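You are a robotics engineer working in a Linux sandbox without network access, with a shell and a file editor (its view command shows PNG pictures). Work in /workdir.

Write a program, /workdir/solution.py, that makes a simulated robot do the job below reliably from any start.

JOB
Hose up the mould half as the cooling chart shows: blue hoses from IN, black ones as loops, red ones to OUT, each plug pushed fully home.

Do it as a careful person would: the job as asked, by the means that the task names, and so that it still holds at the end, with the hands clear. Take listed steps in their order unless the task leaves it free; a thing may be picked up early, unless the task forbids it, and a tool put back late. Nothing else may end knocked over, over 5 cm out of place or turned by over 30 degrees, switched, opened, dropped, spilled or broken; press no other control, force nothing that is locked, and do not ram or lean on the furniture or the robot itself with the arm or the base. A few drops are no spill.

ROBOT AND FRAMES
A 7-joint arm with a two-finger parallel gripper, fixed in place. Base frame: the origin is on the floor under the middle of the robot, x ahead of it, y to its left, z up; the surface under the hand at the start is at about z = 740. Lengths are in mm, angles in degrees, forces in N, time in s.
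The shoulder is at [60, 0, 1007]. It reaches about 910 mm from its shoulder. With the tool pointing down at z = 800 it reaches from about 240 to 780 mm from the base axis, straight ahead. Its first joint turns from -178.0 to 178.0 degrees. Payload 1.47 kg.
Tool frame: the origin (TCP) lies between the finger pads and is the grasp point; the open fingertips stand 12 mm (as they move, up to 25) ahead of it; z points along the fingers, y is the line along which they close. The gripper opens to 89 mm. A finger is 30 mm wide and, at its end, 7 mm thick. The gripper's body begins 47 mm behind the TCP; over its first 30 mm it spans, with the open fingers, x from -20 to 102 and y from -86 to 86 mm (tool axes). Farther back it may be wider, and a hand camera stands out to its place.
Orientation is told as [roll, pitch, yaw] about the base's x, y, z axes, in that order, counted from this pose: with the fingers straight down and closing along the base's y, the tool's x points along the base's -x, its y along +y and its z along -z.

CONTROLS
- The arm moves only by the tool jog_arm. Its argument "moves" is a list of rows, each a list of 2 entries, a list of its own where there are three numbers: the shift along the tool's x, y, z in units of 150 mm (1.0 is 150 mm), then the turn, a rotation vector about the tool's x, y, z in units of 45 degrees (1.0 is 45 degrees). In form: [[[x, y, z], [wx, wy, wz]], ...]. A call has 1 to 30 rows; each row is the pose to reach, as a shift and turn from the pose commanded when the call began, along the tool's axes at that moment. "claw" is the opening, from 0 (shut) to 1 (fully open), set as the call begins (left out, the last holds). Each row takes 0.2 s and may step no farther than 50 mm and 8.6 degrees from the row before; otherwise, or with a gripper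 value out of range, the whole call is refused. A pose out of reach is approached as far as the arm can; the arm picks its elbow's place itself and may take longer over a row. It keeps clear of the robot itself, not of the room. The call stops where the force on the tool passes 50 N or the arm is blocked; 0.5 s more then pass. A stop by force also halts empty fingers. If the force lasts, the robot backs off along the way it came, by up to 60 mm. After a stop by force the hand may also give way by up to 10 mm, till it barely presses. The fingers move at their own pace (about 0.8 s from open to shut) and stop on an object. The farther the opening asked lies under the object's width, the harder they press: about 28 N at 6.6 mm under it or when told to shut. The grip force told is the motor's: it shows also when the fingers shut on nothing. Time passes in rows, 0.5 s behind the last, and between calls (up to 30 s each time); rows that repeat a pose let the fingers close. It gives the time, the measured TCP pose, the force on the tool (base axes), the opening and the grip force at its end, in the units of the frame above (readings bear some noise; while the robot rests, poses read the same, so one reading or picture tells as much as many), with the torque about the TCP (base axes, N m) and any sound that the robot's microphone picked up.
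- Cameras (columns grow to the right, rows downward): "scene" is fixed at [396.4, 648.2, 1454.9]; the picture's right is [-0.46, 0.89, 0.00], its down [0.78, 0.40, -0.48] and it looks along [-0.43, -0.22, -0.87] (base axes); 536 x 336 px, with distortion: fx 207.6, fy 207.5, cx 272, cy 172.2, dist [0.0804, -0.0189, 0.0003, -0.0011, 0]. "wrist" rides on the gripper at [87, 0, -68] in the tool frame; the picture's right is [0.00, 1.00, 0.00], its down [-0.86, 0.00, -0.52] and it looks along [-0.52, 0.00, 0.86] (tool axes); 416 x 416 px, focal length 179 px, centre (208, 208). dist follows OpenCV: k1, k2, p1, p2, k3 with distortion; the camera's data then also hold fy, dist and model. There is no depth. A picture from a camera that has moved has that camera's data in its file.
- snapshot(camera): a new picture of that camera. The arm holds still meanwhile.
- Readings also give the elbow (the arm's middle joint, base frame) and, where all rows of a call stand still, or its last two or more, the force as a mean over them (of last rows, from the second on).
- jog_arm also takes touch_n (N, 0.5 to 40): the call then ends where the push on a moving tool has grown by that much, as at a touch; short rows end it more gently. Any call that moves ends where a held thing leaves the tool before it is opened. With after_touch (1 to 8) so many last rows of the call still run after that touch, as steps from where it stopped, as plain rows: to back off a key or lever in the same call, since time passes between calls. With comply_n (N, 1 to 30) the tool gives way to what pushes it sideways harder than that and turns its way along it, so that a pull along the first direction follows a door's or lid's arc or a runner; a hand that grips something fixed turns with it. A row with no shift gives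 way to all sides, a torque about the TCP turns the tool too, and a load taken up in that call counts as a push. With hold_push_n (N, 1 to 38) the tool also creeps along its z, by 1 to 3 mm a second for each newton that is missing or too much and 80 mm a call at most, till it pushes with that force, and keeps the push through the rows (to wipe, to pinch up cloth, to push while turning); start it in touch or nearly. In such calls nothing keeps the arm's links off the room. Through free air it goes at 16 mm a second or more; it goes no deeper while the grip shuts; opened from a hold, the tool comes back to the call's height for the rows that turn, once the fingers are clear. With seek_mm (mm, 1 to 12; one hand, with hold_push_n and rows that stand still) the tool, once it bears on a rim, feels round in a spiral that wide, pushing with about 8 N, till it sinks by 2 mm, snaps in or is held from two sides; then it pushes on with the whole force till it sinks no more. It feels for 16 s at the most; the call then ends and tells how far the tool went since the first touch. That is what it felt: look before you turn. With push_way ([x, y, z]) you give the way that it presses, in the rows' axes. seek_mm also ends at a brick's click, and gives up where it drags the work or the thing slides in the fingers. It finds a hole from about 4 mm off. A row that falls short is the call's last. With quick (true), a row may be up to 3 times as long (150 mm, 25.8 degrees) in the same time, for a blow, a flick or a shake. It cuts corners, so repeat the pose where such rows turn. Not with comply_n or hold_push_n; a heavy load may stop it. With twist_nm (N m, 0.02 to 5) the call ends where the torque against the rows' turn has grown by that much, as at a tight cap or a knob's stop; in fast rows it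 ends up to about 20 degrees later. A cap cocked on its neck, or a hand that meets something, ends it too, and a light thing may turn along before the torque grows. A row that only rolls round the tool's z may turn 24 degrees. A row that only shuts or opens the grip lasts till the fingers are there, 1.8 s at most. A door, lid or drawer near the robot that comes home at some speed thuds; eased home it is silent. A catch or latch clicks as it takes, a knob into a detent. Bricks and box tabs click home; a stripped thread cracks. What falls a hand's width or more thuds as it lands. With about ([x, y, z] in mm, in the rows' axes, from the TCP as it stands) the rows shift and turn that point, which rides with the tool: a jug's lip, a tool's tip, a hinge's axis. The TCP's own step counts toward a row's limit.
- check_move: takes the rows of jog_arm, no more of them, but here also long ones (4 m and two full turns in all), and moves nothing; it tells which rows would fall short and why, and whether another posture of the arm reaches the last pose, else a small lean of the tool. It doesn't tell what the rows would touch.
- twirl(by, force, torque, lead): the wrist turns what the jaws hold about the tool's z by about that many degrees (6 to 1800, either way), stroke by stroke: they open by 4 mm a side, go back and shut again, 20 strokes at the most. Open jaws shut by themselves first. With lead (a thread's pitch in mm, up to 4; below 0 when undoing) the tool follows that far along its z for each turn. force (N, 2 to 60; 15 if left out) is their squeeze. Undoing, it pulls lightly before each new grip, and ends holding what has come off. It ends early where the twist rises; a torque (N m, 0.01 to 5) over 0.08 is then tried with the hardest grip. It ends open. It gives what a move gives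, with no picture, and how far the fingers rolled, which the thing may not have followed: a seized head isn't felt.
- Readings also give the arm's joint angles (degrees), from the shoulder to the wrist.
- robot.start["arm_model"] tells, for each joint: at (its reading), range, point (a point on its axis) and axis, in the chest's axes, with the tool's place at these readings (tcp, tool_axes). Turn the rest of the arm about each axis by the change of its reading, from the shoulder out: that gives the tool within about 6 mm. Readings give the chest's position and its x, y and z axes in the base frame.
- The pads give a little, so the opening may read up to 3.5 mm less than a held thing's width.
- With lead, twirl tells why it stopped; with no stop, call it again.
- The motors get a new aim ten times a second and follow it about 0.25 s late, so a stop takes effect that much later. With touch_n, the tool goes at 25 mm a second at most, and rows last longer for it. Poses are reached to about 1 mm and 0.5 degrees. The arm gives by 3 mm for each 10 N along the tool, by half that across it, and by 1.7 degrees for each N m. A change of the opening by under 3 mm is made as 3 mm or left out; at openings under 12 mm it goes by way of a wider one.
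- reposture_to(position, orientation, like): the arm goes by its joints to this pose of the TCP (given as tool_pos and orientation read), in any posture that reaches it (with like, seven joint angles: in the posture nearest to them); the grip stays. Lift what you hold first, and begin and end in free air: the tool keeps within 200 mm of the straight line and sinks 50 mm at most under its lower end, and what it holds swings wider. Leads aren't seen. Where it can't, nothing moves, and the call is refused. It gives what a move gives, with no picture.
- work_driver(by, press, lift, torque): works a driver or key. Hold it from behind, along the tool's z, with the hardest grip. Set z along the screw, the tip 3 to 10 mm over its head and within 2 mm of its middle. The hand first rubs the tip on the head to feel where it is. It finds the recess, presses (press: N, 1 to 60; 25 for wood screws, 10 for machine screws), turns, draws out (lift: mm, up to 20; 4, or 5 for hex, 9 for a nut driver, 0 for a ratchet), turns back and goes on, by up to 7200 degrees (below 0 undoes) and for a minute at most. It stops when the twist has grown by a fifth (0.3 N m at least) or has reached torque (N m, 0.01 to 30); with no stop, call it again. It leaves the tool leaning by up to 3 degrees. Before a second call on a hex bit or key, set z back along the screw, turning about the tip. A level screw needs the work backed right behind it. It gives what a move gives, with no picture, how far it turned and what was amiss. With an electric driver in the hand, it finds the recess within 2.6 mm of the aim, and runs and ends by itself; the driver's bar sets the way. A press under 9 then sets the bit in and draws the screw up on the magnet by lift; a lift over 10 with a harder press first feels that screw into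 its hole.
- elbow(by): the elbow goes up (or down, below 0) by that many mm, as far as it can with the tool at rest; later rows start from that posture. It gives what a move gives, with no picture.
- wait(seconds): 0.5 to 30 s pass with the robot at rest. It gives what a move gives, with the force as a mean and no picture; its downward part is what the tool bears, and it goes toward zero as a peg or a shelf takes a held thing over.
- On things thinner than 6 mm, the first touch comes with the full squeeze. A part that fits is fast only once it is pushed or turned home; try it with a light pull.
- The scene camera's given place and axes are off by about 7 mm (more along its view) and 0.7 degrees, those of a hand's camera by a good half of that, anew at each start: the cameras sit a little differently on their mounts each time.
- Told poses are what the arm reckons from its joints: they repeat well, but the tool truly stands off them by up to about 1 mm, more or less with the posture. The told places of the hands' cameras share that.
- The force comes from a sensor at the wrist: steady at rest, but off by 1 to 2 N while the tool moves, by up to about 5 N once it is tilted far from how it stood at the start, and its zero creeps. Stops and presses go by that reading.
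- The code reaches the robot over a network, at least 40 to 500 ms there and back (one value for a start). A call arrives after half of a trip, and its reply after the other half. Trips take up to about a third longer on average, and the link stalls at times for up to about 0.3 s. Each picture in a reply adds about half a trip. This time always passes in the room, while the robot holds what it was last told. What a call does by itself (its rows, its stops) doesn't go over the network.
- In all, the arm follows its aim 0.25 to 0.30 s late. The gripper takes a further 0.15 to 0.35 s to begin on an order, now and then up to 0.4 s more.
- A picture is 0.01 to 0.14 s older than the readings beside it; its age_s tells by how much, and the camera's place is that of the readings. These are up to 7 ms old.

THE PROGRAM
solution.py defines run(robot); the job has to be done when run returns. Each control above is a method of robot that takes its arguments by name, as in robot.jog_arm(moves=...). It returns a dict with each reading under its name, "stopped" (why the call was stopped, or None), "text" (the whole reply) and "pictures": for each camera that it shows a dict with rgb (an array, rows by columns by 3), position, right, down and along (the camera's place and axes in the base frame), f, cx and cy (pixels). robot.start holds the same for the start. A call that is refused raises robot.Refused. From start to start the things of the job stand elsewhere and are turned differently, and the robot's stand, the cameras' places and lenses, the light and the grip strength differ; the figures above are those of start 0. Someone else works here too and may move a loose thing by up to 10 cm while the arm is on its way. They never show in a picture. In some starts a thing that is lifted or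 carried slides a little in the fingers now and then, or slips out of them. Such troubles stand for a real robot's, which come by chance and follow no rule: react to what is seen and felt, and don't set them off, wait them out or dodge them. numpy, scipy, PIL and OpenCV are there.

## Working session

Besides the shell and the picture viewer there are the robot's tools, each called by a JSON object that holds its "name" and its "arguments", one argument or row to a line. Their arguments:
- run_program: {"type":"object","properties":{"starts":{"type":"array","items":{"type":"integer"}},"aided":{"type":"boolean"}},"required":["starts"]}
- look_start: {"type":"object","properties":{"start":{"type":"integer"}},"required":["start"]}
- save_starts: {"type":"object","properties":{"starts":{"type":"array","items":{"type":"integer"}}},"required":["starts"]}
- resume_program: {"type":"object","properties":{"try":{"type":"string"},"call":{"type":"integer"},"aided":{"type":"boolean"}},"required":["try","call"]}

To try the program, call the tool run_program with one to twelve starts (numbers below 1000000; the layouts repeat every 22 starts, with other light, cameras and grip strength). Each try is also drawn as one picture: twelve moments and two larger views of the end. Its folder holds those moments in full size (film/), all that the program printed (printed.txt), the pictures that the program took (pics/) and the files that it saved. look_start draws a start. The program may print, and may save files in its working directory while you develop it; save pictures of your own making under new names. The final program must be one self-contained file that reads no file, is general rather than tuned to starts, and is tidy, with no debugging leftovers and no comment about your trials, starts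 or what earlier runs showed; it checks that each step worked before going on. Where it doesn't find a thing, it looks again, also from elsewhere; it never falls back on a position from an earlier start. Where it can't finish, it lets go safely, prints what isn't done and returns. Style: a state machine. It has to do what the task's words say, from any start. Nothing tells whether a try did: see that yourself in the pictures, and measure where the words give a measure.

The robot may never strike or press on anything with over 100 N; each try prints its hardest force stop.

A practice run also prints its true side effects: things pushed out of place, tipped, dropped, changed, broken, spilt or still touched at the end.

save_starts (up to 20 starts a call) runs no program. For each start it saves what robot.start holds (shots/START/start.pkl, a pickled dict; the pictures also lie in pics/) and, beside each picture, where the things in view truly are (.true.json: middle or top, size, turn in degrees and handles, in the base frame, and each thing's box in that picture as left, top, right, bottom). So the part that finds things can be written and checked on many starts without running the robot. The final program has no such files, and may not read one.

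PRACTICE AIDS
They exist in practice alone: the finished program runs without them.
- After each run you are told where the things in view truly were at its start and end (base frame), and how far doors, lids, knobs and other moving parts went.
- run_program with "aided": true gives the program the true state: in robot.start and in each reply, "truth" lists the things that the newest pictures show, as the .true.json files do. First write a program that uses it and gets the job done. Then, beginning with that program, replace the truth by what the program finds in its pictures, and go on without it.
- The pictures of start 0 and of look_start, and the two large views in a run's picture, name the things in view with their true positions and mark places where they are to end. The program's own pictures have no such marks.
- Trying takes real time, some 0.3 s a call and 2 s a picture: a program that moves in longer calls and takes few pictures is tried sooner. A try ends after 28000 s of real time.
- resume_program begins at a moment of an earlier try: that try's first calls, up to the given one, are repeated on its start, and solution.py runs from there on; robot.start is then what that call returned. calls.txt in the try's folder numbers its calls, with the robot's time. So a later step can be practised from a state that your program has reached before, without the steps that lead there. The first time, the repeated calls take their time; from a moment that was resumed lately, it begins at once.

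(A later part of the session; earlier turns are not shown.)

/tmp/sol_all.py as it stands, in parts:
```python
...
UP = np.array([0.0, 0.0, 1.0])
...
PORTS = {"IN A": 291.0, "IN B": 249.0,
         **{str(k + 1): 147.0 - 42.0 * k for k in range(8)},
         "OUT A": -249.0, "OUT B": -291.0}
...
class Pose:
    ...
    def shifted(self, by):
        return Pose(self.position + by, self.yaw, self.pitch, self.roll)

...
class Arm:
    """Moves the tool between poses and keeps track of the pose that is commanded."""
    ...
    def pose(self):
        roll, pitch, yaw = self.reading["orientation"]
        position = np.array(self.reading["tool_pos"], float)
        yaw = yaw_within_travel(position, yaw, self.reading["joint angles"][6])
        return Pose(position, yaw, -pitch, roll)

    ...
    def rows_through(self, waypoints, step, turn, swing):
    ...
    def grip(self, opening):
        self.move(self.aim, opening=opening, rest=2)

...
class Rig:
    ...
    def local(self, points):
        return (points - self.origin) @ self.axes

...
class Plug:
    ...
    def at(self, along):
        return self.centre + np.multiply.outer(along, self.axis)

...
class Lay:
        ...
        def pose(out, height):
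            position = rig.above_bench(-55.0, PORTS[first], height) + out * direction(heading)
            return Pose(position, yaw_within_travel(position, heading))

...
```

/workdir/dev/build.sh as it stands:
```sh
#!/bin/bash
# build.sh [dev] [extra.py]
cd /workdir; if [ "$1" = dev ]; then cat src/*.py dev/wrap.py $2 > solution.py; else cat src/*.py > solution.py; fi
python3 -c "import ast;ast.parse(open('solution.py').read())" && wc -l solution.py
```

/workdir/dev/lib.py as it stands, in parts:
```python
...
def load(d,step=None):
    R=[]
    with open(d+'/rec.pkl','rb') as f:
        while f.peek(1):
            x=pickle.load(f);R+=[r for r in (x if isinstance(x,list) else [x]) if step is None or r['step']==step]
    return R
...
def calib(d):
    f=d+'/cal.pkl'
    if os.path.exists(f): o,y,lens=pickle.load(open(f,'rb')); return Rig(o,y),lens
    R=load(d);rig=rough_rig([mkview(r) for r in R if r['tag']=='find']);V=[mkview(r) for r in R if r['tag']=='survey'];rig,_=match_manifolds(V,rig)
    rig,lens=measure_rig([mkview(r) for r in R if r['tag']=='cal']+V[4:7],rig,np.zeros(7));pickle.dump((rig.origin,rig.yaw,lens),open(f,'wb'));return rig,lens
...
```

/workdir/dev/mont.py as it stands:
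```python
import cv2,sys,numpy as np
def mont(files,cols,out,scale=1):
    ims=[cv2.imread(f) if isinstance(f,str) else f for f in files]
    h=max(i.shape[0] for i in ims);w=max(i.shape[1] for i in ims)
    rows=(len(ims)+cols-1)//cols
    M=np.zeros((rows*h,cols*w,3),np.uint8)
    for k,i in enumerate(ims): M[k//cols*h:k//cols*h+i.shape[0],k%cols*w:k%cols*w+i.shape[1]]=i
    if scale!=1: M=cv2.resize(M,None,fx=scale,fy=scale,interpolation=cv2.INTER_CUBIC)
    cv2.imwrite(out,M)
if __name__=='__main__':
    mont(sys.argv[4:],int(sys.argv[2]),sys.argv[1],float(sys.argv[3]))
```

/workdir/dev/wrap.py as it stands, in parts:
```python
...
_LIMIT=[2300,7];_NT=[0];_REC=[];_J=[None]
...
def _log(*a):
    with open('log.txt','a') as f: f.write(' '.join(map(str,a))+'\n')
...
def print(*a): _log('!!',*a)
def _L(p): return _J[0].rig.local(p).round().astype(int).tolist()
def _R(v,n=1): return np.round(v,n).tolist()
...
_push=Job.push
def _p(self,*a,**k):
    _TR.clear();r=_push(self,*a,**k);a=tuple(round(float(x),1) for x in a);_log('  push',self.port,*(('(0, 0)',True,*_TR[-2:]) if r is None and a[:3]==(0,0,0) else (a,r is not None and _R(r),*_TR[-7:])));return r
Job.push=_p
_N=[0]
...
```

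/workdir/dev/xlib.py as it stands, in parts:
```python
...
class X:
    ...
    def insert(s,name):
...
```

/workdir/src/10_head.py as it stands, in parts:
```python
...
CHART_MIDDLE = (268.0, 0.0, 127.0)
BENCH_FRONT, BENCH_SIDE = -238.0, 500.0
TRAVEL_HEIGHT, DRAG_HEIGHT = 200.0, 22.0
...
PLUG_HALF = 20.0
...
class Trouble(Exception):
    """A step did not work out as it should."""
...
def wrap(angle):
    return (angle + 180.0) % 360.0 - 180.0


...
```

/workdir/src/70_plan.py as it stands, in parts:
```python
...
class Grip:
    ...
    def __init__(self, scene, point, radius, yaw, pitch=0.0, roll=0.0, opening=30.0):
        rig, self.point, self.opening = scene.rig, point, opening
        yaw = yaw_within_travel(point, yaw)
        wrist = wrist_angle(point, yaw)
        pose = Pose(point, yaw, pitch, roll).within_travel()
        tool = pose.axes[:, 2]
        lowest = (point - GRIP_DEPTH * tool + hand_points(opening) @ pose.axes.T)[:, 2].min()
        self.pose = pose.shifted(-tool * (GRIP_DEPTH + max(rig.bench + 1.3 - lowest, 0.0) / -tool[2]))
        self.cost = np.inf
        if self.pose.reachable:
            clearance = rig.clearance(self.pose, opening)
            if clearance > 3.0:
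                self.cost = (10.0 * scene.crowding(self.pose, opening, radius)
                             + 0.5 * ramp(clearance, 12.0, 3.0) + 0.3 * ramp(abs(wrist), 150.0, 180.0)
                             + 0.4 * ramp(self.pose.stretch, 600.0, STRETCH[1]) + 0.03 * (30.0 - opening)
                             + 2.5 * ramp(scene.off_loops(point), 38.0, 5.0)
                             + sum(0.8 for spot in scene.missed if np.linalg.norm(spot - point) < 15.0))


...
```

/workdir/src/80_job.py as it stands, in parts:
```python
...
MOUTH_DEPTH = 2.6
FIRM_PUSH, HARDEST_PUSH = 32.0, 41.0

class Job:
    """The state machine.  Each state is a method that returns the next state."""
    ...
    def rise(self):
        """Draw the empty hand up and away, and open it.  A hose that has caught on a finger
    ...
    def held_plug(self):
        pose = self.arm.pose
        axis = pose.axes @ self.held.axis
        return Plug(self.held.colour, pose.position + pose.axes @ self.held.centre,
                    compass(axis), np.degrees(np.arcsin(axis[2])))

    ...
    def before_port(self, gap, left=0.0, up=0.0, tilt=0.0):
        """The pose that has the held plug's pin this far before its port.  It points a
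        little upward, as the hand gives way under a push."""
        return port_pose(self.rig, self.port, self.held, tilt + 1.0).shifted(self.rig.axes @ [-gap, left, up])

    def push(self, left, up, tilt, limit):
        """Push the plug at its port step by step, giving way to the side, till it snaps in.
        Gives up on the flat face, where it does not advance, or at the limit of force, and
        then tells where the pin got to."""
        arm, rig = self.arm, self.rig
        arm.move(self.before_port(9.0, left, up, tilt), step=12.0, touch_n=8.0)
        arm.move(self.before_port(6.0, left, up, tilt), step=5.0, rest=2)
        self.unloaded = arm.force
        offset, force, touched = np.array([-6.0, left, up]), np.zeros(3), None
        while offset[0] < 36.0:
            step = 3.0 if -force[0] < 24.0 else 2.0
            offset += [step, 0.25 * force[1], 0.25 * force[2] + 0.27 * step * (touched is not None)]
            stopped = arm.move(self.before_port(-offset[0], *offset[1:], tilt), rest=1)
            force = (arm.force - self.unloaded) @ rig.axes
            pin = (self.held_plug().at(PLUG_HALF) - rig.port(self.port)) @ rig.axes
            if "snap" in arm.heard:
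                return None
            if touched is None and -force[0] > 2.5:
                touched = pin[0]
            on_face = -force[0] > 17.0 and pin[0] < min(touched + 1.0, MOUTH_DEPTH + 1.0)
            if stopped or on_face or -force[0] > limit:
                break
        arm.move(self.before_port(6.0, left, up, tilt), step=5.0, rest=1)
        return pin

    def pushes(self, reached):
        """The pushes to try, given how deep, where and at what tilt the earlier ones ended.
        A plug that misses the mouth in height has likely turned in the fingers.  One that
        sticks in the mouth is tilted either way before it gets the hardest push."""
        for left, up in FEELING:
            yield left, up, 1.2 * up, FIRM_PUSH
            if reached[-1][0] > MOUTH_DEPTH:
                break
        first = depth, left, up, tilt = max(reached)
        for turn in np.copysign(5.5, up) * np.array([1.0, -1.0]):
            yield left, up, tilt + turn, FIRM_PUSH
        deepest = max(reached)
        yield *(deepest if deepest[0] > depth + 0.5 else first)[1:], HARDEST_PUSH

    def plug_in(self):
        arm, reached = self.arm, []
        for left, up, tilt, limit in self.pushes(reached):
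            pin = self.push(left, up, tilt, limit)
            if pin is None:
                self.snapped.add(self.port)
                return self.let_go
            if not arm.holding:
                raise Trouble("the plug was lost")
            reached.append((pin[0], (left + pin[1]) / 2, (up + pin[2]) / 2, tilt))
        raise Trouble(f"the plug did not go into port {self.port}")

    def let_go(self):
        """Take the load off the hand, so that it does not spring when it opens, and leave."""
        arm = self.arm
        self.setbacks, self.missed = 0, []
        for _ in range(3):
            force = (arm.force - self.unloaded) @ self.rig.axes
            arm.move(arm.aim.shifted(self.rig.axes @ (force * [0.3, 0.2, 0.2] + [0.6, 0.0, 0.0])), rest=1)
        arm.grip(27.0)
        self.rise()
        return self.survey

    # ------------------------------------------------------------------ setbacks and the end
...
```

View /workdir/runs/026_start86/film.png

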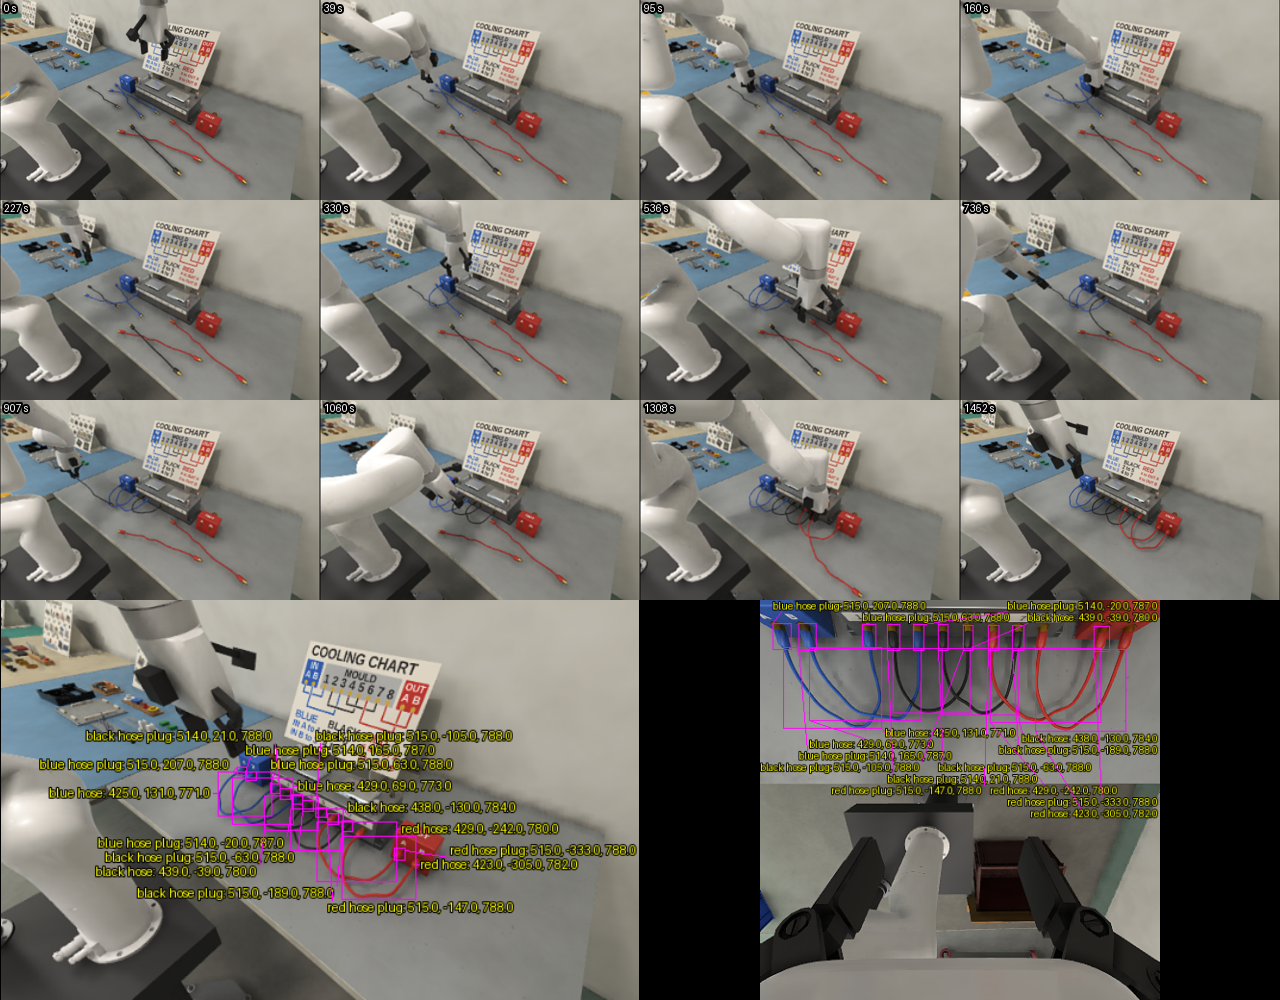

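```bash
cd /workdir && python3 - <<'E'
p='src/80_job.py';s=open(p).read()
s=s.replace("""        arm.grip(27.0)
        self.rise()
""","""        arm.grip(27.0)
        arm.move(arm.aim.shifted(8.0 * UP - 7.0 * self.rig.inward), touch_n=8.0)
        self.rise()
""")
open(p,'w').write(s)
E
cat > dev/x5.py <<'E'

# ---- dev only: drop the held plug at random moments, to exercise recovery
import zlib as _z
_LIMIT[:]=[3600,16]
def _hook(J):
    rng=np.random.default_rng(_z.crc32(np.ascontiguousarray(J.arm.reading['pictures']['wrist']['rgb']).tobytes()))
    inner=Arm.move;left=[4]
    P={'lift':0.16,'lay':0.07,'loop':0.25,'take':0.04}
    def move(self,*way,step=42.0,turn=7.5,swing=False,**k):
        if left[0] and self.holding and 'opening' not in k and rng.random()<P.get(J.state,0) and np.linalg.norm(way[-1].position-self.aim.position)>15:
            left[0]-=1
            poses=self.rows_through(way,step,turn,swing);poses=poses[:rng.integers(1,len(poses)+1)]
            inner(self,*poses,step=step+1,turn=turn+.5)
            inner(self,self.aim,opening=27.0,rest=3);inner(self,self.aim,opening=0.0,rest=2)
            _log('  DROP in',J.state,_L(self.pose.position),'w',self.width)
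            self.aim=self.pose
            return 'the held thing left the tool'
        return inner(self,*way,step=step,turn=turn,swing=swing,**k)
    Arm.move=move
E
dev/build.sh dev dev/x5.py
```

```text
1813 solution.py
```

{"name": "run_program", "arguments": {
  "starts": [88,91,95,96,101,104,106,108],
  "aided": true
}}

```text
start 88: the program ran to its end; ended at 1910 s after 964 calls; force stops 0; side effects: none; picture: runs/027_start88/film.png
truly, at the start (base frame, mm): blue hose middle [366.0, 540.0, 744.0]; blue hose plug middle [253.0, 679.0, 748.0], turned 36.0 degrees; blue hose plug middle [480.0, 400.0, 748.0], turned 21.0 degrees; blue hose middle [294.0, 582.0, 744.0]; blue hose plug middle [168.0, 710.0, 748.0], turned 43.0 degrees; blue hose plug middle [421.0, 454.0, 748.0], turned -134.0 degrees; black hose middle [333.0, 460.0, 744.0]; black hose plug middle [248.0, 582.0, 748.0], turned -135.0 degrees; black hose plug middle [404.0, 328.0, 748.0], turned 24.0 degrees; black hose middle [541.0, 129.0, 744.0]; black hose plug middle [428.0, 228.0, 748.0], turned 47.0 degrees; black hose plug middle [653.0, 30.0, 748.0], turned -126.0 degrees; red hose middle [537.0, 245.0, 744.0]; red hose plug middle [417.0, 379.0, 748.0], turned 39.0 degrees; red hose plug middle [657.0, 111.0, 748.0], turned 37.0 degrees; red hose middle [700.0, 193.0, 744.0]
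truly, at the end (base frame, mm): blue hose middle [356.0, 462.0, 781.0]; blue hose plug middle [353.0, 587.0, 788.0], turned 137.0 degrees; blue hose plug middle [484.0, 455.0, 787.0], turned 127.0 degrees; blue hose middle [308.0, 503.0, 780.0]; blue hose plug middle [324.0, 616.0, 788.0], turned -46.0 degrees; blue hose plug middle [425.0, 515.0, 788.0], turned -43.0 degrees; black hose middle [509.0, 323.0, 780.0]; black hose plug middle [514.0, 425.0, 787.0], turned -38.0 degrees; black hose plug middle [604.0, 336.0, 788.0], turned -163.0 degrees; black hose middle [447.0, 384.0, 781.0]; black hose plug middle [455.0, 485.0, 788.0], turned -55.0 degrees; black hose plug middle [544.0, 396.0, 788.0], turned -48.0 degrees; red hose middle [581.0, 237.0, 778.0]; red hose plug middle [574.0, 366.0, 788.0], turned -46.0 degrees; red hose plug middle [705.0, 235.0, 788.0], turned -49.0 degrees; red hose middle [623.0, 188.0, 779.0]

start 91: the program ran to its end; ended at 1609 s after 912 calls; force stops 0; side effects: none; picture: runs/027_start91/film.png
truly, at the start (base frame, mm): blue hose middle [192.0, 513.0, 744.0]; blue hose plug middle [42.0, 612.0, 748.0], turned 64.0 degrees; blue hose plug middle [334.0, 403.0, 748.0], turned -149.0 degrees; blue hose middle [228.0, 543.0, 748.0]; blue hose plug middle [69.0, 628.0, 748.0], turned -117.0 degrees; blue hose plug middle [389.0, 462.0, 748.0], turned 61.0 degrees; black hose middle [231.0, 407.0, 744.0]; black hose plug middle [107.0, 490.0, 748.0], turned 54.0 degrees; black hose plug middle [356.0, 324.0, 748.0], turned -119.0 degrees; black hose middle [414.0, 136.0, 744.0]; black hose plug middle [316.0, 250.0, 748.0], turned 39.0 degrees; black hose plug middle [511.0, 23.0, 748.0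], turned -134.0 degrees; red hose middle [538.0, 151.0, 744.0]; red hose plug middle [417.0, 285.0, 748.0], turned 40.0 degrees; red hose plug middle [659.0, 18.0, 748.0], turned 38.0 degrees; red hose middle [594.0, 199.0, 744.0]
truly, at the end (base frame, mm): blue hose middle [290.0, 458.0, 776.0]; blue hose plug middle [413.0, 455.0, 787.0], turned -41.0 degrees; blue hose plug middle [283.0, 586.0, 788.0], turned -45.0 degrees; blue hose middle [244.0, 498.0, 772.0]; blue hose plug middle [355.0, 515.0, 788.0], turned 8.0 degrees; blue hose plug middle [253.0, 616.0, 787.0], turned 141.0 degrees; black hose middle [378.0, 384.0, 779.0]; black hose plug middle [474.0, 396.0, 788.0], turned 133.0 degrees; black hose plug middle [384.0, 485.0, 788.0], turned -151.0 degrees; black hose middle [436.0, 324.0, 778.0]; black hose plug middle [532.0, 336.0, 787.0], turned -39.0 degrees; black hose plug middle [444.0, 425.0, 788.0], turned -51.0 degrees; red hose middle [509.0, 238.0, 778.0]; red hose plug middle [634.0, 234.0, 788.0], turned 134.0 degrees; red hose plug middle [503.0, 366.0, 788.0], turned -68.0 degrees; red hose middle [553.0, 188.0, 777.0]

start 95: the program ran to its end; ended at 2015 s after 1125 calls; force stops 0; side effects: none; picture: runs/027_start95/film.png
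truly, at the start (base frame, mm): blue hose middle [662.0, 81.0, 744.0]; blue hose plug middle [701.0, 257.0, 748.0], turned -15.0 degrees; blue hose plug middle [623.0, -94.0, 748.0], turned -177.0 degrees; blue hose middle [624.0, -2.0, 744.0]; blue hose plug middle [662.0, 173.0, 748.0], turned -15.0 degrees; blue hose plug middle [587.0, -178.0, 748.0], turned -176.0 degrees; black hose middle [475.0, 91.0, 744.0]; black hose plug middle [461.0, 240.0, 748.0], turned 3.0 degrees; black hose plug middle [489.0, -58.0, 748.0], turned -170.0 degrees; black hose middle [469.0, -455.0, 747.0]; black hose plug middle [448.0, -307.0, 748.0], turned 0.0 degrees; black hose plug middle [484.0, -605.0, 748.0], turned -172.0 degrees; red hose middle [464.0, -417.0, 745.0]; red hose plug middle [510.0, -243.0, 748.0], turned 172.0 degrees; red hose plug middle [431.0, -592.0, 748.0], turned -7.0 degrees; red hose middle [649.0, -361.0, 744.0]
truly, at the end (base frame, mm): blue hose middle [579.0, -30.0, 776.0]; blue hose plug middle [664.0, -121.0, 788.0], turned 82.0 degrees; blue hose plug middle [665.0, 65.0, 788.0], turned -101.0 degrees; blue hose middle [574.0, 32.0, 772.0]; blue hose plug middle [664.0, -37.0, 787.0], turned 83.0 degrees; blue hose plug middle [665.0, 107.0, 788.0], turned 162.0 degrees; black hose middle [588.0, -147.0, 780.0]; black hose plug middle [665.0, -205.0, 788.0], turned -67.0 degrees; black hose plug middle [664.0, -79.0, 787.0], turned 96.0 degrees; black hose middle [587.0, -224.0, 781.0]; black hose plug middle [664.0, -289.0, 787.0], turned 92.0 degrees; black hose plug middle [664.0, -163.0, 787.0], turned 88.0 degrees; red hose middle [573.0, -407.0, 779.0]; red hose plug middle [663.0, -475.0, 788.0], turned -86.0 degrees; red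 hose plug middle [665.0, -331.0, 788.0], turned -93.0 degrees; red hose middle [579.0, -344.0, 777.0]

start 96: the program ran to its end; ended at 1650 s after 903 calls; force stops 0; side effects: none; picture: runs/027_start96/film.png
truly, at the start (base frame, mm): blue hose middle [241.0, 573.0, 744.0]; blue hose plug middle [380.0, 459.0, 748.0], turned -113.0 degrees; blue hose middle [147.0, 573.0, 744.0]; blue hose plug middle [265.0, 437.0, 748.0], turned -123.0 degrees; black hose middle [95.0, 502.0, 744.0]; black hose plug middle [-26.0, 590.0, 748.0], turned 52.0 degrees; black hose plug middle [216.0, 414.0, 748.0], turned -121.0 degrees; black hose middle [432.0, 246.0, 744.0]; black hose plug middle [315.0, 339.0, 748.0], turned 50.0 degrees; black hose plug middle [549.0, 152.0, 748.0], turned -123.0 degrees; red hose middle [585.0, 175.0, 744.0]; red hose plug middle [437.0, 276.0, 748.0], turned 53.0 degrees; red hose plug middle [734.0, 74.0, 748.0], turned 51.0 degrees; red hose middle [577.0, 290.0, 745.0]; red hose plug middle [431.0, 395.0, 748.0], turned -121.0 degrees; red hose plug middle [727.0, 192.0, 748.0], turned 63.0 degrees
truly, at the end (base frame, mm): blue hose middle [254.0, 494.0, 776.0]; blue hose plug middle [247.0, 622.0, 788.0], turned -19.0 degrees; blue hose plug middle [379.0, 491.0, 788.0], turned -49.0 degrees; blue hose middle [207.0, 535.0, 773.0]; blue hose plug middle [319.0, 550.0, 788.0], turned 132.0 degrees; blue hose plug middle [217.0, 652.0, 788.0], turned -138.0 degrees; black hose middle [401.0, 360.0, 781.0]; black hose plug middle [408.0, 460.0, 788.0], turned 135.0 degrees; black hose plug middle [497.0, 371.0, 788.0], turned 141.0 degrees; black hose middle [342.0, 419.0, 779.0]; black hose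 plug middle [349.0, 520.0, 788.0], turned 132.0 degrees; black hose plug middle [438.0, 431.0, 788.0], turned -47.0 degrees; red hose middle [471.0, 277.0, 785.0]; red hose plug middle [599.0, 270.0, 788.0], turned -47.0 degrees; red hose plug middle [468.0, 401.0, 788.0], turned -43.0 degrees; red hose middle [513.0, 228.0, 787.0]

start 101: the program ran to its end; ended at 1629 s after 898 calls; force stops 0; side effects: none; picture: runs/027_start101/film.png
truly, at the start (base frame, mm): blue hose middle [366.0, 406.0, 744.0]; blue hose plug middle [244.0, 537.0, 748.0], turned 40.0 degrees; blue hose plug middle [489.0, 274.0, 748.0], turned -121.0 degrees; blue hose middle [291.0, 267.0, 744.0]; blue hose plug middle [166.0, 396.0, 748.0], turned 41.0 degrees; blue hose plug middle [417.0, 138.0, 748.0], turned -121.0 degrees; black hose middle [220.0, 287.0, 744.0]; black hose plug middle [101.0, 377.0, 748.0], turned 51.0 degrees; black hose plug middle [340.0, 196.0, 748.0], turned -122.0 degrees; black hose middle [633.0, -22.0, 744.0]; black hose plug middle [506.0, 57.0, 748.0], turned 56.0 degrees; black hose plug middle [760.0, -102.0, 748.0], turned -116.0 degrees; red hose middle [514.0, 164.0, 745.0]; red hose plug middle [403.0, 304.0, 748.0], turned 43.0 degrees; red hose plug middle [614.0, 15.0, 748.0], turned -140.0 degrees; red hose middle [591.0, 103.0, 747.0]
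truly, at the end (base frame, mm): blue hose middle [278.0, 393.0, 774.0]; blue hose plug middle [390.0, 408.0, 788.0], turned -6.0 degrees; blue hose plug middle [288.0, 510.0, 788.0], turned 142.0 degrees; blue hose middle [321.0, 356.0, 780.0]; blue hose plug middle [449.0, 349.0, 787.0], turned 140.0 degrees; blue hose plug middle [318.0, 481.0, 788.0], turned 133.0 degrees; black hose middle [472.0, 218.0, 782.0]; black hose plug middle [568.0, 230.0, 788.0], turned 131.0 degrees; black hose plug middle [479.0, 319.0, 788.0], turned -49.0 degrees; black hose middle [412.0, 278.0, 781.0]; black hose plug middle [420.0, 379.0, 788.0], turned -54.0 degrees; black hose plug middle [509.0, 290.0, 788.0], turned -47.0 degrees; red hose middle [588.0, 82.0, 778.0]; red hose plug middle [598.0, 200.0, 788.0], turned -66.0 degrees; red hose plug middle [700.0, 99.0, 787.0], turned 146.0 degrees; red hose middle [544.0, 133.0, 779.0]

start 104: the program ran to its end; ended at 1637 s after 906 calls; force stops 0; side effects: none; picture: runs/027_start104/film.png
truly, at the start (base frame, mm): blue hose middle [282.0, 413.0, 744.0]; blue hose plug middle [165.0, 550.0, 748.0], turned 38.0 degrees; blue hose plug middle [399.0, 276.0, 748.0], turned -124.0 degrees; blue hose middle [202.0, 470.0, 744.0]; blue hose plug middle [85.0, 606.0, 748.0], turned 38.0 degrees; blue hose plug middle [320.0, 334.0, 748.0], turned -124.0 degrees; black hose middle [208.0, 403.0, 744.0]; black hose plug middle [109.0, 515.0, 748.0], turned 39.0 degrees; black hose plug middle [307.0, 290.0, 748.0], turned -134.0 degrees; black hose middle [497.0, 93.0, 744.0]; black hose plug middle [390.0, 198.0, 748.0], turned 44.0 degrees; black hose plug middle [604.0, -12.0, 748.0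], turned -129.0 degrees; red hose middle [527.0, 244.0, 745.0]; red hose plug middle [430.0, 395.0, 748.0], turned -146.0 degrees; red hose plug middle [641.0, 105.0, 748.0], turned 44.0 degrees; red hose middle [604.0, 128.0, 748.0]
truly, at the end (base frame, mm): blue hose middle [277.0, 464.0, 772.0]; blue hose plug middle [389.0, 478.0, 787.0], turned 123.0 degrees; blue hose plug middle [288.0, 581.0, 788.0], turned -92.0 degrees; blue hose middle [325.0, 423.0, 776.0]; blue hose plug middle [318.0, 551.0, 788.0], turned -28.0 degrees; blue hose plug middle [449.0, 420.0, 788.0], turned -46.0 degrees; black hose middle [413.0, 348.0, 780.0]; black hose plug middle [509.0, 360.0, 788.0], turned 131.0 degrees; black hose plug middle [420.0, 450.0, 788.0], turned 166.0 degrees; black hose middle [472.0, 289.0, 780.0]; black hose plug middle [479.0, 390.0, 788.0], turned 41.0 degrees; black hose plug middle [568.0, 301.0, 788.0], turned -46.0 degrees; red hose middle [588.0, 153.0, 778.0]; red hose plug middle [598.0, 271.0, 788.0], turned -62.0 degrees; red hose plug middle [700.0, 169.0, 788.0], turned 142.0 degrees; red hose middle [544.0, 203.0, 778.0]

start 106: the program ran to its end; ended at 1856 s after 944 calls; force stops 0; side effects: none; picture: runs/027_start106/film.png
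truly, at the start (base frame, mm): blue hose middle [372.0, 388.0, 744.0]; blue hose plug middle [245.0, 516.0, 748.0], turned 42.0 degrees; blue hose plug middle [499.0, 261.0, 748.0], turned -119.0 degrees; blue hose middle [282.0, 301.0, 747.0]; blue hose plug middle [111.0, 345.0, 748.0], turned 79.0 degrees; blue hose plug middle [435.0, 210.0, 748.0], turned -128.0 degrees; black hose middle [202.0, 366.0, 744.0]; black hose plug middle [113.0, 487.0, 748.0], turned 37.0 degrees; black hose plug middle [292.0, 247.0, 748.0], turned -143.0 degrees; black hose middle [472.0, 81.0, 744.0]; black hose plug middle [373.0, 194.0, 748.0], turned 39.0 degrees; black hose plug middle [570.0, -32.0, 748.0], turned -134.0 degrees; red hose middle [715.0, -22.0, 744.0]; red hose plug middle [569.0, 83.0, 748.0], turned 52.0 degrees; red hose plug middle [861.0, -127.0, 748.0], turned 50.0 degrees; red hose middle [684.0, 31.0, 744.0]
truly, at the end (base frame, mm): blue hose middle [364.0, 318.0, 782.0]; blue hose plug middle [485.0, 314.0, 788.0], turned 136.0 degrees; blue hose plug middle [353.0, 445.0, 788.0], turned 135.0 degrees; blue hose middle [314.0, 358.0, 774.0]; blue hose plug middle [426.0, 373.0, 788.0], turned -41.0 degrees; blue hose plug middle [324.0, 475.0, 788.0], turned -46.0 degrees; black hose middle [449.0, 241.0, 780.0]; black hose plug middle [455.0, 343.0, 788.0], turned -44.0 degrees; black hose plug middle [543.0, 253.0, 787.0], turned -80.0 degrees; black hose middle [507.0, 183.0, 780.0]; black hose plug middle [514.0, 284.0, 788.0], turned -31.0 degrees; black hose plug middle [604.0, 195.0, 788.0], turned -48.0 degrees; red hose middle [582.0, 96.0, 780.0]; red hose plug middle [705.0, 93.0, 788.0], turned 68.0 degrees; red hose plug middle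 [574.0, 224.0, 788.0], turned 134.0 degrees; red hose middle [620.0, 51.0, 783.0]

start 108: the program ran to its end; ended at 1759 s after 945 calls; force stops 0; side effects: none; picture: runs/027_start108/film.png
truly, at the start (base frame, mm): blue hose middle [499.0, 90.0, 747.0]; blue hose plug middle [468.0, 265.0, 748.0], turned -147.0 degrees; blue hose plug middle [495.0, -89.0, 748.0], turned -9.0 degrees; blue hose middle [476.0, 122.0, 744.0]; blue hose plug middle [531.0, 293.0, 748.0], turned -21.0 degrees; blue hose plug middle [424.0, -50.0, 748.0], turned 168.0 degrees; black hose middle [401.0, 254.0, 744.0]; black hose plug middle [394.0, 105.0, 748.0], turned -177.0 degrees; black hose middle [319.0, -213.0, 750.0]; black hose plug middle [344.0, -66.0, 748.0], turned -14.0 degrees; black hose plug middle [300.0, -362.0, 748.0], turned 177.0 degrees; red hose middle [352.0, -220.0, 745.0]; red hose plug middle [291.0, -51.0, 748.0], turned 20.0 degrees; red hose plug middle [392.0, -395.0, 748.0], turned -169.0 degrees; red hose middle [456.0, -374.0, 744.0]; red hose plug middle [492.0, -198.0, 748.0], turned -14.0 degrees
truly, at the end (base frame, mm): blue hose middle [425.0, 131.0, 773.0]; blue hose plug middle [515.0, 63.0, 788.0], turned 89.0 degrees; blue hose plug middle [515.0, 207.0, 788.0], turned 91.0 degrees; blue hose middle [430.0, 69.0, 776.0]; blue hose plug middle [515.0, 165.0, 788.0], turned -88.0 degrees; blue hose plug middle [515.0, -21.0, 788.0], turned -162.0 degrees; black hose middle [438.0, -129.0, 783.0]; black hose plug middle [515.0, -189.0, 788.0], turned 84.0 degrees; black hose plug middle [515.0, -63.0, 788.0], turned 90.0 degrees; black hose middle [438.0, -42.0, 781.0]; black hose plug middle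 [515.0, -105.0, 788.0], turned -90.0 degrees; black hose plug middle [514.0, 21.0, 788.0], turned -88.0 degrees; red hose middle [429.0, -242.0, 779.0]; red hose plug middle [515.0, -333.0, 788.0], turned -51.0 degrees; red hose plug middle [515.0, -147.0, 788.0], turned -88.0 degrees; red hose middle [424.0, -307.0, 778.0]
```

```bash
cd /workdir; python3 dev/sum.py 027 | sed -e 's/the arm fell short of its aim (the held thing left the tool)/LOST/g' -e 's/ o 20.0 pr 0.0 0.0//g' | cut -c1-420
```

```text
== 027_start101 T 1629
 s4(12) drag [-23,334,-40] [-88.0,-19.0,0.0] o 26.0 pr -15.0 0.0 cost [0.9,1.4] 
 s25(10) blu[-179,-63,-40]y-92c0.0>3 heard thud DROP in lay [-137,312,332] w 0.0 !! lay: LOST 
 s33(9) blu[-166,479,-40]y127c0.4>3 pull heard thud DROP in lift [-178,499,65] w 0.0 !! lift: LOST 
 s40(10) blu[-181,506,-41]y119c0.3>3 heard thud DROP in lift [-163,469,146] w 0.0 !! lift: LOST 
 s47(10) blu[-182,515,-41]y119c0.2>3 heard thud DROP in lift [-172,493,119] w 0.0 !! lift: LOST 
 s54(10) blu[-181,514,-41]y120c0.3>3 slide 2.25 [10.5,17.5] [12.0,0.4,18.3] ok25 
 s134(0) !! All hoses are plugged in. mem 301
 snap 27 27 25 21 27 28 25 29 26 25 21 22
== 027_start104 T 1637
 s13(11) blu[-145,10,-39]y-88c0.0>1 heard thud DROP in loop [-116,106,70] w 0.0 !! loop: LOST 
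 s26(10) blu[-135,452,-40]y84c1.1>IN B pull heard thud DROP in lift [-143,309,287] w 0.0 !! lift: LOST 
 s33(10) drag [-32,382,-27] [-88.0,19.0,0.0] cost [0.5,1.0] 
 s38(10) blu[-115,448,-39]y79c1.4>IN B pull heard thud DROP in lift [-105,495,66] w 0.0 !! lift: LOST 
 s45(10) blu[-97,526,-39]y78c1.6>IN B heard thud DROP in lift [-116,432,180] w 0.0 !! lift: LOST 
 s100(4) drag [-95,-155,-44] [-73.0,53.0,0.0] cost [0.8,1.4] 
 s137(0) !! All hoses are plugged in. mem 302
 snap 21 17 26 26 28 17 26 24 29 23 22 21
== 027_start106 T 1856
 s4(12) blu[-119,26,-40]y-85c0.0>1 heard thud DROP in lay [-57,146,61] w 0.0 !! lay: LOST 
 s28(10) blu[-37,375,-39]y89c0.0>IN B pull DROP in take [-37,364,2] w 0.0 !! take: LOST 
 s34(10) blu[-38,377,-39]y89c0.8>IN B pull DROP in lift [-40,428,27] w 0.0 !! lift: LOST 
 s41(10) blu[-43,443,-40]y90c0.6>IN B pull heard thud DROP in lay [-86,56,225] w 0.0 !! lay: LOST 
 s49(10) drag [-100,-42,-41] [-14.0,134.0,0.0] cost [0.7,1.4] 
 s54(9) drag [-130,57,-30] [46.0,20.0,0.0] cost [0.9,1.5] 
 s123(2) drag [-63,-350,-44] [-109.0,79.0,0.0] cost [0.7,1.4] 
 s144(0) !! All hoses are plugged in. mem 300
 snap 21 24 27 19 16 25 21 26 27 18 19 29
== 027_start108 T 1759
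 s4(12) blu[-57,349,-41]y109c0.2>1 slide 2.75 [10.2,18.3] [11.0,-0.7,19.3] slide 2.75 [10.2,18.3] [11.0,-0.9,18.9] push 1 (0.0,0.0,0.0,32.0) [0.3,2.0,-1.2] -3.9:0 -0.9:-0 0.2:4 0.3:8 0.3:13 0.3:18 -6.6:-0 push 1 (0.0,4.0,4.8,32.0) False 1.6:6 2.5:10 3.7:14 4.1:17 4.5:21 5.2:24 9.4:20snap 
 s13(11) blu[-186,412,-40]y99c0.1>IN A heard thud DROP in loop [-159,349,68] w 0.0 !! loop: LOST 
 s51(7) drag [-153,-62,-35] [46.0,-20.0,0.0] cost [0.5,0.8] 
 s62(6) drag [-117,412,-44] [-49.0,-10.0,0.0] cost [0.6,0.8] 
 s67(5) bla[-169,477,-41]y91c0.6>7 pull heard thud DROP in lift [-170,496,65] w 0.0 !! lift: LOST 
 s99(3) red[-185,-327,-40]y-97c0.2>OUT A heard thud DROP in loop [-97,-249,72] w 0.0 !! loop: LOST 
 s105(3) red[-124,-312,-40]y-67c0.2>OUT A heard thud DROP in loop [-98,-248,72] w 0.0 !! loop: LOST 
 s134(0) !! All hoses are plugged in. mem 301
 snap 22 22 19 19 21 23 21 26 18 29 28
== 027_start88 T 1910
 s4(12) blu[-54,467,-41]y88c0.7>IN A heard thud DROP in lift [-60,216,256] w 0.0 !! lift: LOST 
 s27(10) blu[-15,385,-41]y81c1.2>3 pull heard thud DROP in lift [-86,325,256] w 0.0 !! lift: LOST 
 s34(10) drag [-72,468,-44] [-109.0,-79.0,0.0] cost [1.0,1.6] 
 s39(10) blu[-177,489,-40]y82c1.4>3 heard thud DROP in lift [-132,298,288] w 0.0 !! lift: LOST 
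 s46(10) drag [-26,397,-36] [-88.0,19.0,0.0] o 26.0 pr 0.0 -9.0 cost [0.7,1.1] 
 s67(8) drag [-154,38,-40] [-25.0,-43.0,0.0] o 26.0 pr 15.0 0.0 cost [0.5,0.8] 
 s81(7) bla[-191,-89,-40]y-106c0.1>5 DROP in loop [-182,-66,35] w 0.0 !! loop: LOST 
 s126(2) drag [-23,-392,-44] [-109.0,79.0,0.0] o 20.0 pr -12.0 0.0 cost [1.4,2.2] 
 s147(0) !! All hoses are plugged in. mem 302
 snap 18 25 19 28 24 15 21 21 26 29 25 26
== 027_start91 T 1609
 s4(12) blu[-103,83,-41]y-85c0.0>IN A heard thud DROP in lift [-129,239,187] w 0.0 !! lift: LOST 
 s11(12) blu[-140,480,-41]y113c0.6>IN A pull heard thud DROP in lay [-153,126,343] w 0.0 !! lay: LOST 
 s19(12) blu[-136,428,-41]y108c0.6>1 heard thud DROP in lay [-57,147,61] w 0.0 !! lay: LOST 
 s27(12) blu[-209,448,-41]y116c0.1>1 heard thud DROP in lay [-63,162,109] w 0.0 !! lay: LOST 
 s51(10) drag [-273,60,-44] [185.0,-0.0,0.0] cost [0.6,3.7] 
 s56(10) drag [-75,41,-44] [-73.0,53.0,0.0] cost [0.5,1.3] stop: touch [-147,95,-18] [-0.8,-0.1,-0.4] 
 s141(0) !! All hoses are plugged in. mem 301
 snap 21 20 19 21 26 22 18 22 26 17 21 25
== 027_start95 T 2015
 s4(12) blu[-88,6,-39]y-102c0.2>IN A heard thud DROP in lift [-48,193,224] w 0.0 !! lift: LOST 
 s11(12) drag [-75,128,-39] [-40.0,-29.0,0.0] cost [0.5,0.8] 
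 s32(10) drag [-55,97,-39] [-49.0,-10.0,0.0] o 26.0 pr 0.0 16.0 cost [1.0,1.4] 
 s53(8) drag [-37,-5,-39] [-73.0,-53.0,0.0] o 26.0 pr -15.0 -22.0 cost [2.2,2.6] 
 s57(8) bla[-226,-123,-40]y100c0.1>2 heard thud DROP in lay [-174,-60,240] w 0.0 !! lay: LOST 
 s65(8) bla[-300,-166,-55]y-114c1.1>2 !! take: the fingers shut on nothing 
 s71(8) bla[-301,-166,-56]y-113c1.0>2 !! take: the fingers shut on nothing 
 s77(8) bla[-300,-166,-56]y-117c0.6>2 !! take: the fingers shut on nothing 
 s83(8) bla[-212,423,-40]y99c0.9>5 heard thud DROP in lay [-165,148,224] w 0.0 !! lay: LOST 
 s107(6) bla[-302,-166,-53]y-118c0.6>7 !! take: the fingers shut on nothing 
 s113(6) bla[-302,-167,-54]y-120c0.4>7 !! take: the fingers shut on nothing 
 s128(5) bla[-192,101,-39]y109c0.1>4 heard thud DROP in loop [-148,46,69] w 0.0 !! loop: LOST 
 s141(4) drag [-82,-143,-44] [-45.0,-78.0,0.0] cost [0.7,1.1] 
 s178(0) !! All hoses are plugged in. mem 303
 snap 23 18 27 21 30 18 16 19 23 27 17 15
== 027_start96 T 1650
 s45(7) bla[-185,-96,-40]y-106c0.0>5 heard thud DROP in loop [-128,-35,70] w 0.0 !! loop: LOST 
 s74(4) red[-120,-130,-40]y100c0.0>6 heard thud DROP in lift [-108,-193,173] w 0.0 !! lift: LOST 
 s81(4) red[-125,-108,-40]y97c0.8>6 heard thud DROP in lay [-116,-331,333] w 0.0 !! lay: LOST 
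 s105(2) drag [14,-352,-41] [-132.0,-28.0,0.0] cost [1.0,1.8] 
 s110(2) red[-114,-427,-40]y-85c1.0>8 pull DROP in lay [-57,-147,60] w 0.0 !! lay: LOST 
 s134(0) !! All hoses are plugged in. mem 303
 snap 24 21 18 16 25 21 17 17 26 21 28 21
```

```bash
cd /workdir && cat > dev/t_home.py <<'E'
import sys; sys.path.insert(0,'/workdir/dev')
from lib import *
for d in sorted(glob.glob('/workdir/runs/'+sys.argv[1]+'*')):
    rig,_=calib(d);R=load(d);last=R[-1]['step'];T={}
    for r in R:
        if r['step']==last:
            for t in r['truth'] or []:
                if 'plug' in t['name']:
                    p=rig.local(np.array(t['centre']));T[min(PORTS,key=lambda n:abs(PORTS[n]-p[1]))]=(t['name'][:3],round(p[0],1))
    print(d[-8:],' '.join(f"{n}:{T[n][0]}{T[n][1]}" if n in T else n+':?' for n in PORTS))
E
python3 dev/t_home.py 027; python3 dev/t_job.py 027_start95:65:1 027_start95:107:0
```

```text
start101 IN A:blu-9.8 IN B:blu-9.1 1:blu-9.9 2:bla-9.2 3:blu-10.0 4:bla-10.0 5:bla-9.3 6:red-9.3 7:bla-10.0 8:red-10.1 OUT A:? OUT B:red-9.5
start104 IN A:blu-9.2 IN B:blu-9.2 1:blu-10.8 2:bla-8.7 3:blu-9.5 4:bla-9.6 5:bla-9.6 6:red-9.7 7:bla-9.7 8:red-9.8 OUT A:? OUT B:red-10.0
start106 IN A:blu-9.2 IN B:blu-9.9 1:blu-9.2 2:bla-9.9 3:blu-9.2 4:bla-9.9 5:bla-11.3 6:red-9.9 7:bla-9.2 8:? OUT A:red-10.0 OUT B:?
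start108 IN A:blu-10.2 IN B:blu-10.2 1:blu-10.1 2:bla-11.0 3:blu-10.0 4:bla-10.0 5:bla-9.9 6:red-9.9 7:bla-9.8 8:red-9.8 OUT A:red-9.7 OUT B:red-9.6
_start88 IN A:blu-10.3 IN B:blu-10.3 1:blu-10.3 2:bla-10.3 3:blu-11.0 4:bla-10.9 5:bla-10.2 6:red-10.2 7:bla-10.2 8:red-10.2 OUT A:red-10.2 OUT B:?
_start91 IN A:blu-10.9 IN B:blu-11.0 1:blu-10.3 2:bla-11.0 3:blu-11.7 4:bla-11.1 5:bla-10.4 6:red-11.1 7:bla-11.8 8:? OUT A:red-11.9 OUT B:?
_start95 IN A:blu-8.4 IN B:blu-8.4 1:blu-9.4 2:bla-9.4 3:blu-9.5 4:bla-9.5 5:bla-8.5 6:red-8.5 7:bla-9.5 8:red-8.5 OUT A:red-8.5 OUT B:red-10.6
_start96 IN A:blu-9.9 IN B:blu-10.0 1:blu-10.0 2:bla-10.1 3:blu-9.4 4:bla-10.8 5:bla-10.1 6:red-10.2 7:bla-10.9 8:red-10.2 OUT A:red-10.3 OUT B:red-10.3
027_start95:65:1 ('2', '5') take black [-296, -157] c 1.1 > 2 lift 1.1 pull 0 lay 0.3
027_start95:107:0 ('4', '7') take black [-298, -157] c 0.6 > 7 lift 0.6 pull 0 lay 0.0
```

```bash
cd /workdir && cat > dev/t_home2.py <<'E'
import sys; sys.path.insert(0,'/workdir/dev')
from lib import *
for a in sys.argv[1:]:
    d,port=a.split(':');d='/workdir/runs/027_start'+d
    rig,_=calib(d);R=load(d);last=None;print(a)
    for r in R:
        for t in r['truth'] or []:
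            if 'plug' in t['name'] and np.linalg.norm(np.array(t['centre'])-rig.port(port))<16:
                x=(tuple(t['centre']),t['tilt'],t['yaw'])
                if last is None or x[:2]!=last[:2]: print('  step',r['step'],r['tag'],rig.local(np.array(t['centre'])).round(1),t['centre'],t['tilt'],t['yaw'])
                last=x
    os.system(f"grep 'push {port} ' {d}/log.txt")
print(t)
E
python3 dev/t_home2.py 106:5 "95:OUT B" 104:1 104:2 91:3 | cut -c1-220
```

```text
  push 5 (0, 0) True 4.9:16 7.9:14snap
  push OUT B (0, 0) True 6.7:17 9.4:15snap
  push 1 (0, 0) True 6.7:17 10.1:15snap
  push 2 (0, 0) True 5.8:28 9.7:21snap
  push 3 (0, 0) True 5.7:19 9.1:15snap
106:5
  step 84 survey [-10.6 -21.1   0.5] [543.0, 254.0, 788.0] 91 -64.0
  step 91 survey [-11.3 -21.9   0.5] [543.0, 253.0, 788.0] 91 -70.0
  step 100 survey [-11.3 -21.9  -0.5] [543.0, 253.0, 787.0] 92 -77.0
95:OUT B
  step 171 survey [ -10.6 -291.1   -0.4] [663.0, -475.0, 788.0] 90 -90.0
  step 175 loop [ -10.6 -291.1   -0.4] [663.0, -475.0, 788.0] 91 -87.0
104:1
  step 26 survey [-10.8 146.2  -1.5] [389.0, 478.0, 787.0] 94 121.0
  step 33 survey [-10.8 146.2  -1.5] [389.0, 478.0, 787.0] 93 121.0
104:2
  step 77 survey [ -9.4 103.8  -0.5] [420.0, 449.0, 788.0] 90 148.0
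  step 84 survey [ -8.7 104.5  -0.5] [420.0, 450.0, 788.0] 90 167.0
91:3
  step 70 survey [-11.7  63.9  -1.2] [413.0, 455.0, 788.0] 90 -44.0
  step 73 take [-11.7  63.9  -1.2] [413.0, 455.0, 788.0] 91 -44.0
  step 86 survey [-11.7  63.9  -1.2] [413.0, 455.0, 788.0] 92 -42.0
  step 89 take [-11.7  63.9  -2.2] [413.0, 455.0, 787.0] 92 -42.0
{'name': 'red hose', 'centre': [553.0, 188.0, 777.0], 'corners': [[497.0, 193.0, 774.0], [560.0, 131.0, 767.0], [651.0, 191.0, 788.0], [549.0, 293.0, 788.0]], 'top_z': 788.0}
```

```bash
cd /workdir && python3 - <<'E'
p='src/80_job.py';s=open(p).read()
old=s[s.index("    def push(self"):s.index("    def pushes(self")]
new='''    def push(self, left, up, tilt, limit):
        """Push the plug at its port step by step, giving way to the side, till it has snapped in
        and is pressed home.  Gives up on the flat face, where it does not advance, or at the
        limit of force, and then tells where the pin got to."""
        arm, rig = self.arm, self.rig
        arm.move(self.before_port(9.0, left, up, tilt), step=12.0, touch_n=8.0)
        arm.move(self.before_port(6.0, left, up, tilt), step=5.0, rest=2)
        self.unloaded = arm.force
        offset, force, touched = np.array([-6.0, left, up]), np.zeros(3), None
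        while offset[0] < 36.0:
            step = 3.0 if -force[0] < 24.0 else 2.0
            offset += [step, 0.25 * force[1], 0.25 * force[2] + 0.27 * step * (touched is not None)]
            stopped = arm.move(self.before_port(-offset[0], *offset[1:], tilt), rest=1)
            force = (arm.force - self.unloaded) @ rig.axes
            pin = (self.held_plug().at(PLUG_HALF) - rig.port(self.port)) @ rig.axes
            if "snap" in arm.heard:
                self.snapped.add(self.port)
                limit = SEATING_PUSH
            if touched is None and -force[0] > 2.5:
                touched = pin[0]
            on_face = -force[0] > 17.0 and pin[0] < min(touched + 1.0, MOUTH_DEPTH + 1.0)
            if stopped or on_face or -force[0] > limit:
                break
        return pin

'''
s=s.replace(old,new)
old=s[s.index("    def plug_in(self"):s.index("    def let_go(self")]
new='''    def plug_in(self):
        arm, reached = self.arm, []
        self.snapped.discard(self.port)
        for left, up, tilt, limit in self.pushes(reached):
            pin = self.push(left, up, tilt, limit)
            if self.port in self.snapped:
                return self.let_go
            arm.move(self.before_port(6.0, left, up, tilt), step=5.0, rest=1)
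            if not arm.holding:
                raise Trouble("the plug was lost")
            reached.append((pin[0], (left + pin[1]) / 2, (up + pin[2]) / 2, tilt))
        raise Trouble(f"the plug did not go into port {self.port}")

'''
s=s.replace(old,new)
s=s.replace("FIRM_PUSH, HARDEST_PUSH = 32.0, 41.0","SEATING_PUSH, FIRM_PUSH, HARDEST_PUSH = 26.0, 32.0, 41.0")
open(p,'w').write(s)
p='src/10_head.py';s=open(p).read()
s=s.replace("BENCH_FRONT, BENCH_SIDE = -238.0, 500.0","BENCH_EDGE = -287.0\nBENCH_FRONT, BENCH_SIDE = -238.0, 500.0     # hoses are kept within these")
open(p,'w').write(s)
p='src/70_plan.py';s=open(p).read()
s=s.replace("""        if self.pose.reachable:
            clearance""","""        if self.pose.reachable and rig.local(point)[0] > BENCH_EDGE:
            clearance""")
s=s.replace("np.linalg.norm(spot - point) < 15.0","np.linalg.norm((spot - point)[:2]) < 15.0")
open(p,'w').write(s)
p='dev/wrap.py';s=open(p).read()
old=s[s.index("    _TR.clear();r=_push"):s.index("Job.push=_p")]
new="""    _TR.clear();r=_push(self,*a,**k);a=tuple(round(float(x),1) for x in a);ok=self.port in self.snapped;k=next((i for i,x in enumerate(_TR) if 'snap' in x),0)
    _log('  push',self.port,*(('(0, 0)',True,*_TR[k-1:]) if ok and a[:3]==(0,0,0) else (a,_R(r),*_TR[-8:])));return r
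"""
s=s.replace(old,new);open(p,'w').write(s)
E
python3 dev/t_job.py 027_start95:65:1 027_start95:107:0
cat > dev/x6.py <<'E'

# ---- dev only: report slides and failed pushes at random, to exercise setting down
import zlib as _z
_LIMIT[:]=[3600,16]
def _hook(J):
    rng=np.random.default_rng(_z.crc32(np.ascontiguousarray(J.arm.reading['pictures']['wrist']['rgb']).tobytes()))
    left=[5];ch=Job.check_hold;ps=Job.pushes
    def check(self):
        ch(self)
        if left[0] and rng.random()<(0.07 if self.state=='take' else 0.25):
            left[0]-=1;raise Trouble('FAKE slide')
    def pushes(self,reached):
        if left[0] and rng.random()<0.1:
            left[0]-=1;_log('  FAKE miss');return iter([(7.0,3.0,0.0,20.0)])
        return ps(self,reached)
    Job.check_hold=check;Job.pushes=pushes
    sd=Job.set_down
    def set_down(self):
        a=_L(self.arm.pose.position);sd(self);_log('  set_down',a,_L(self.arm.pose.position))
    Job.set_down=set_down
E
dev/build.sh dev dev/x6.py
```

```text
027_start95:65:1 ('2', '5') take black [-211, 413] c 0.9 > 5 lift 0.9 pull 0 lay 0.2
027_start95:107:0 ('4', '7') take black [-153, 77] c 0.8 > 7 lift 0.8 pull 0 lay 0.0
1817 solution.py
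```

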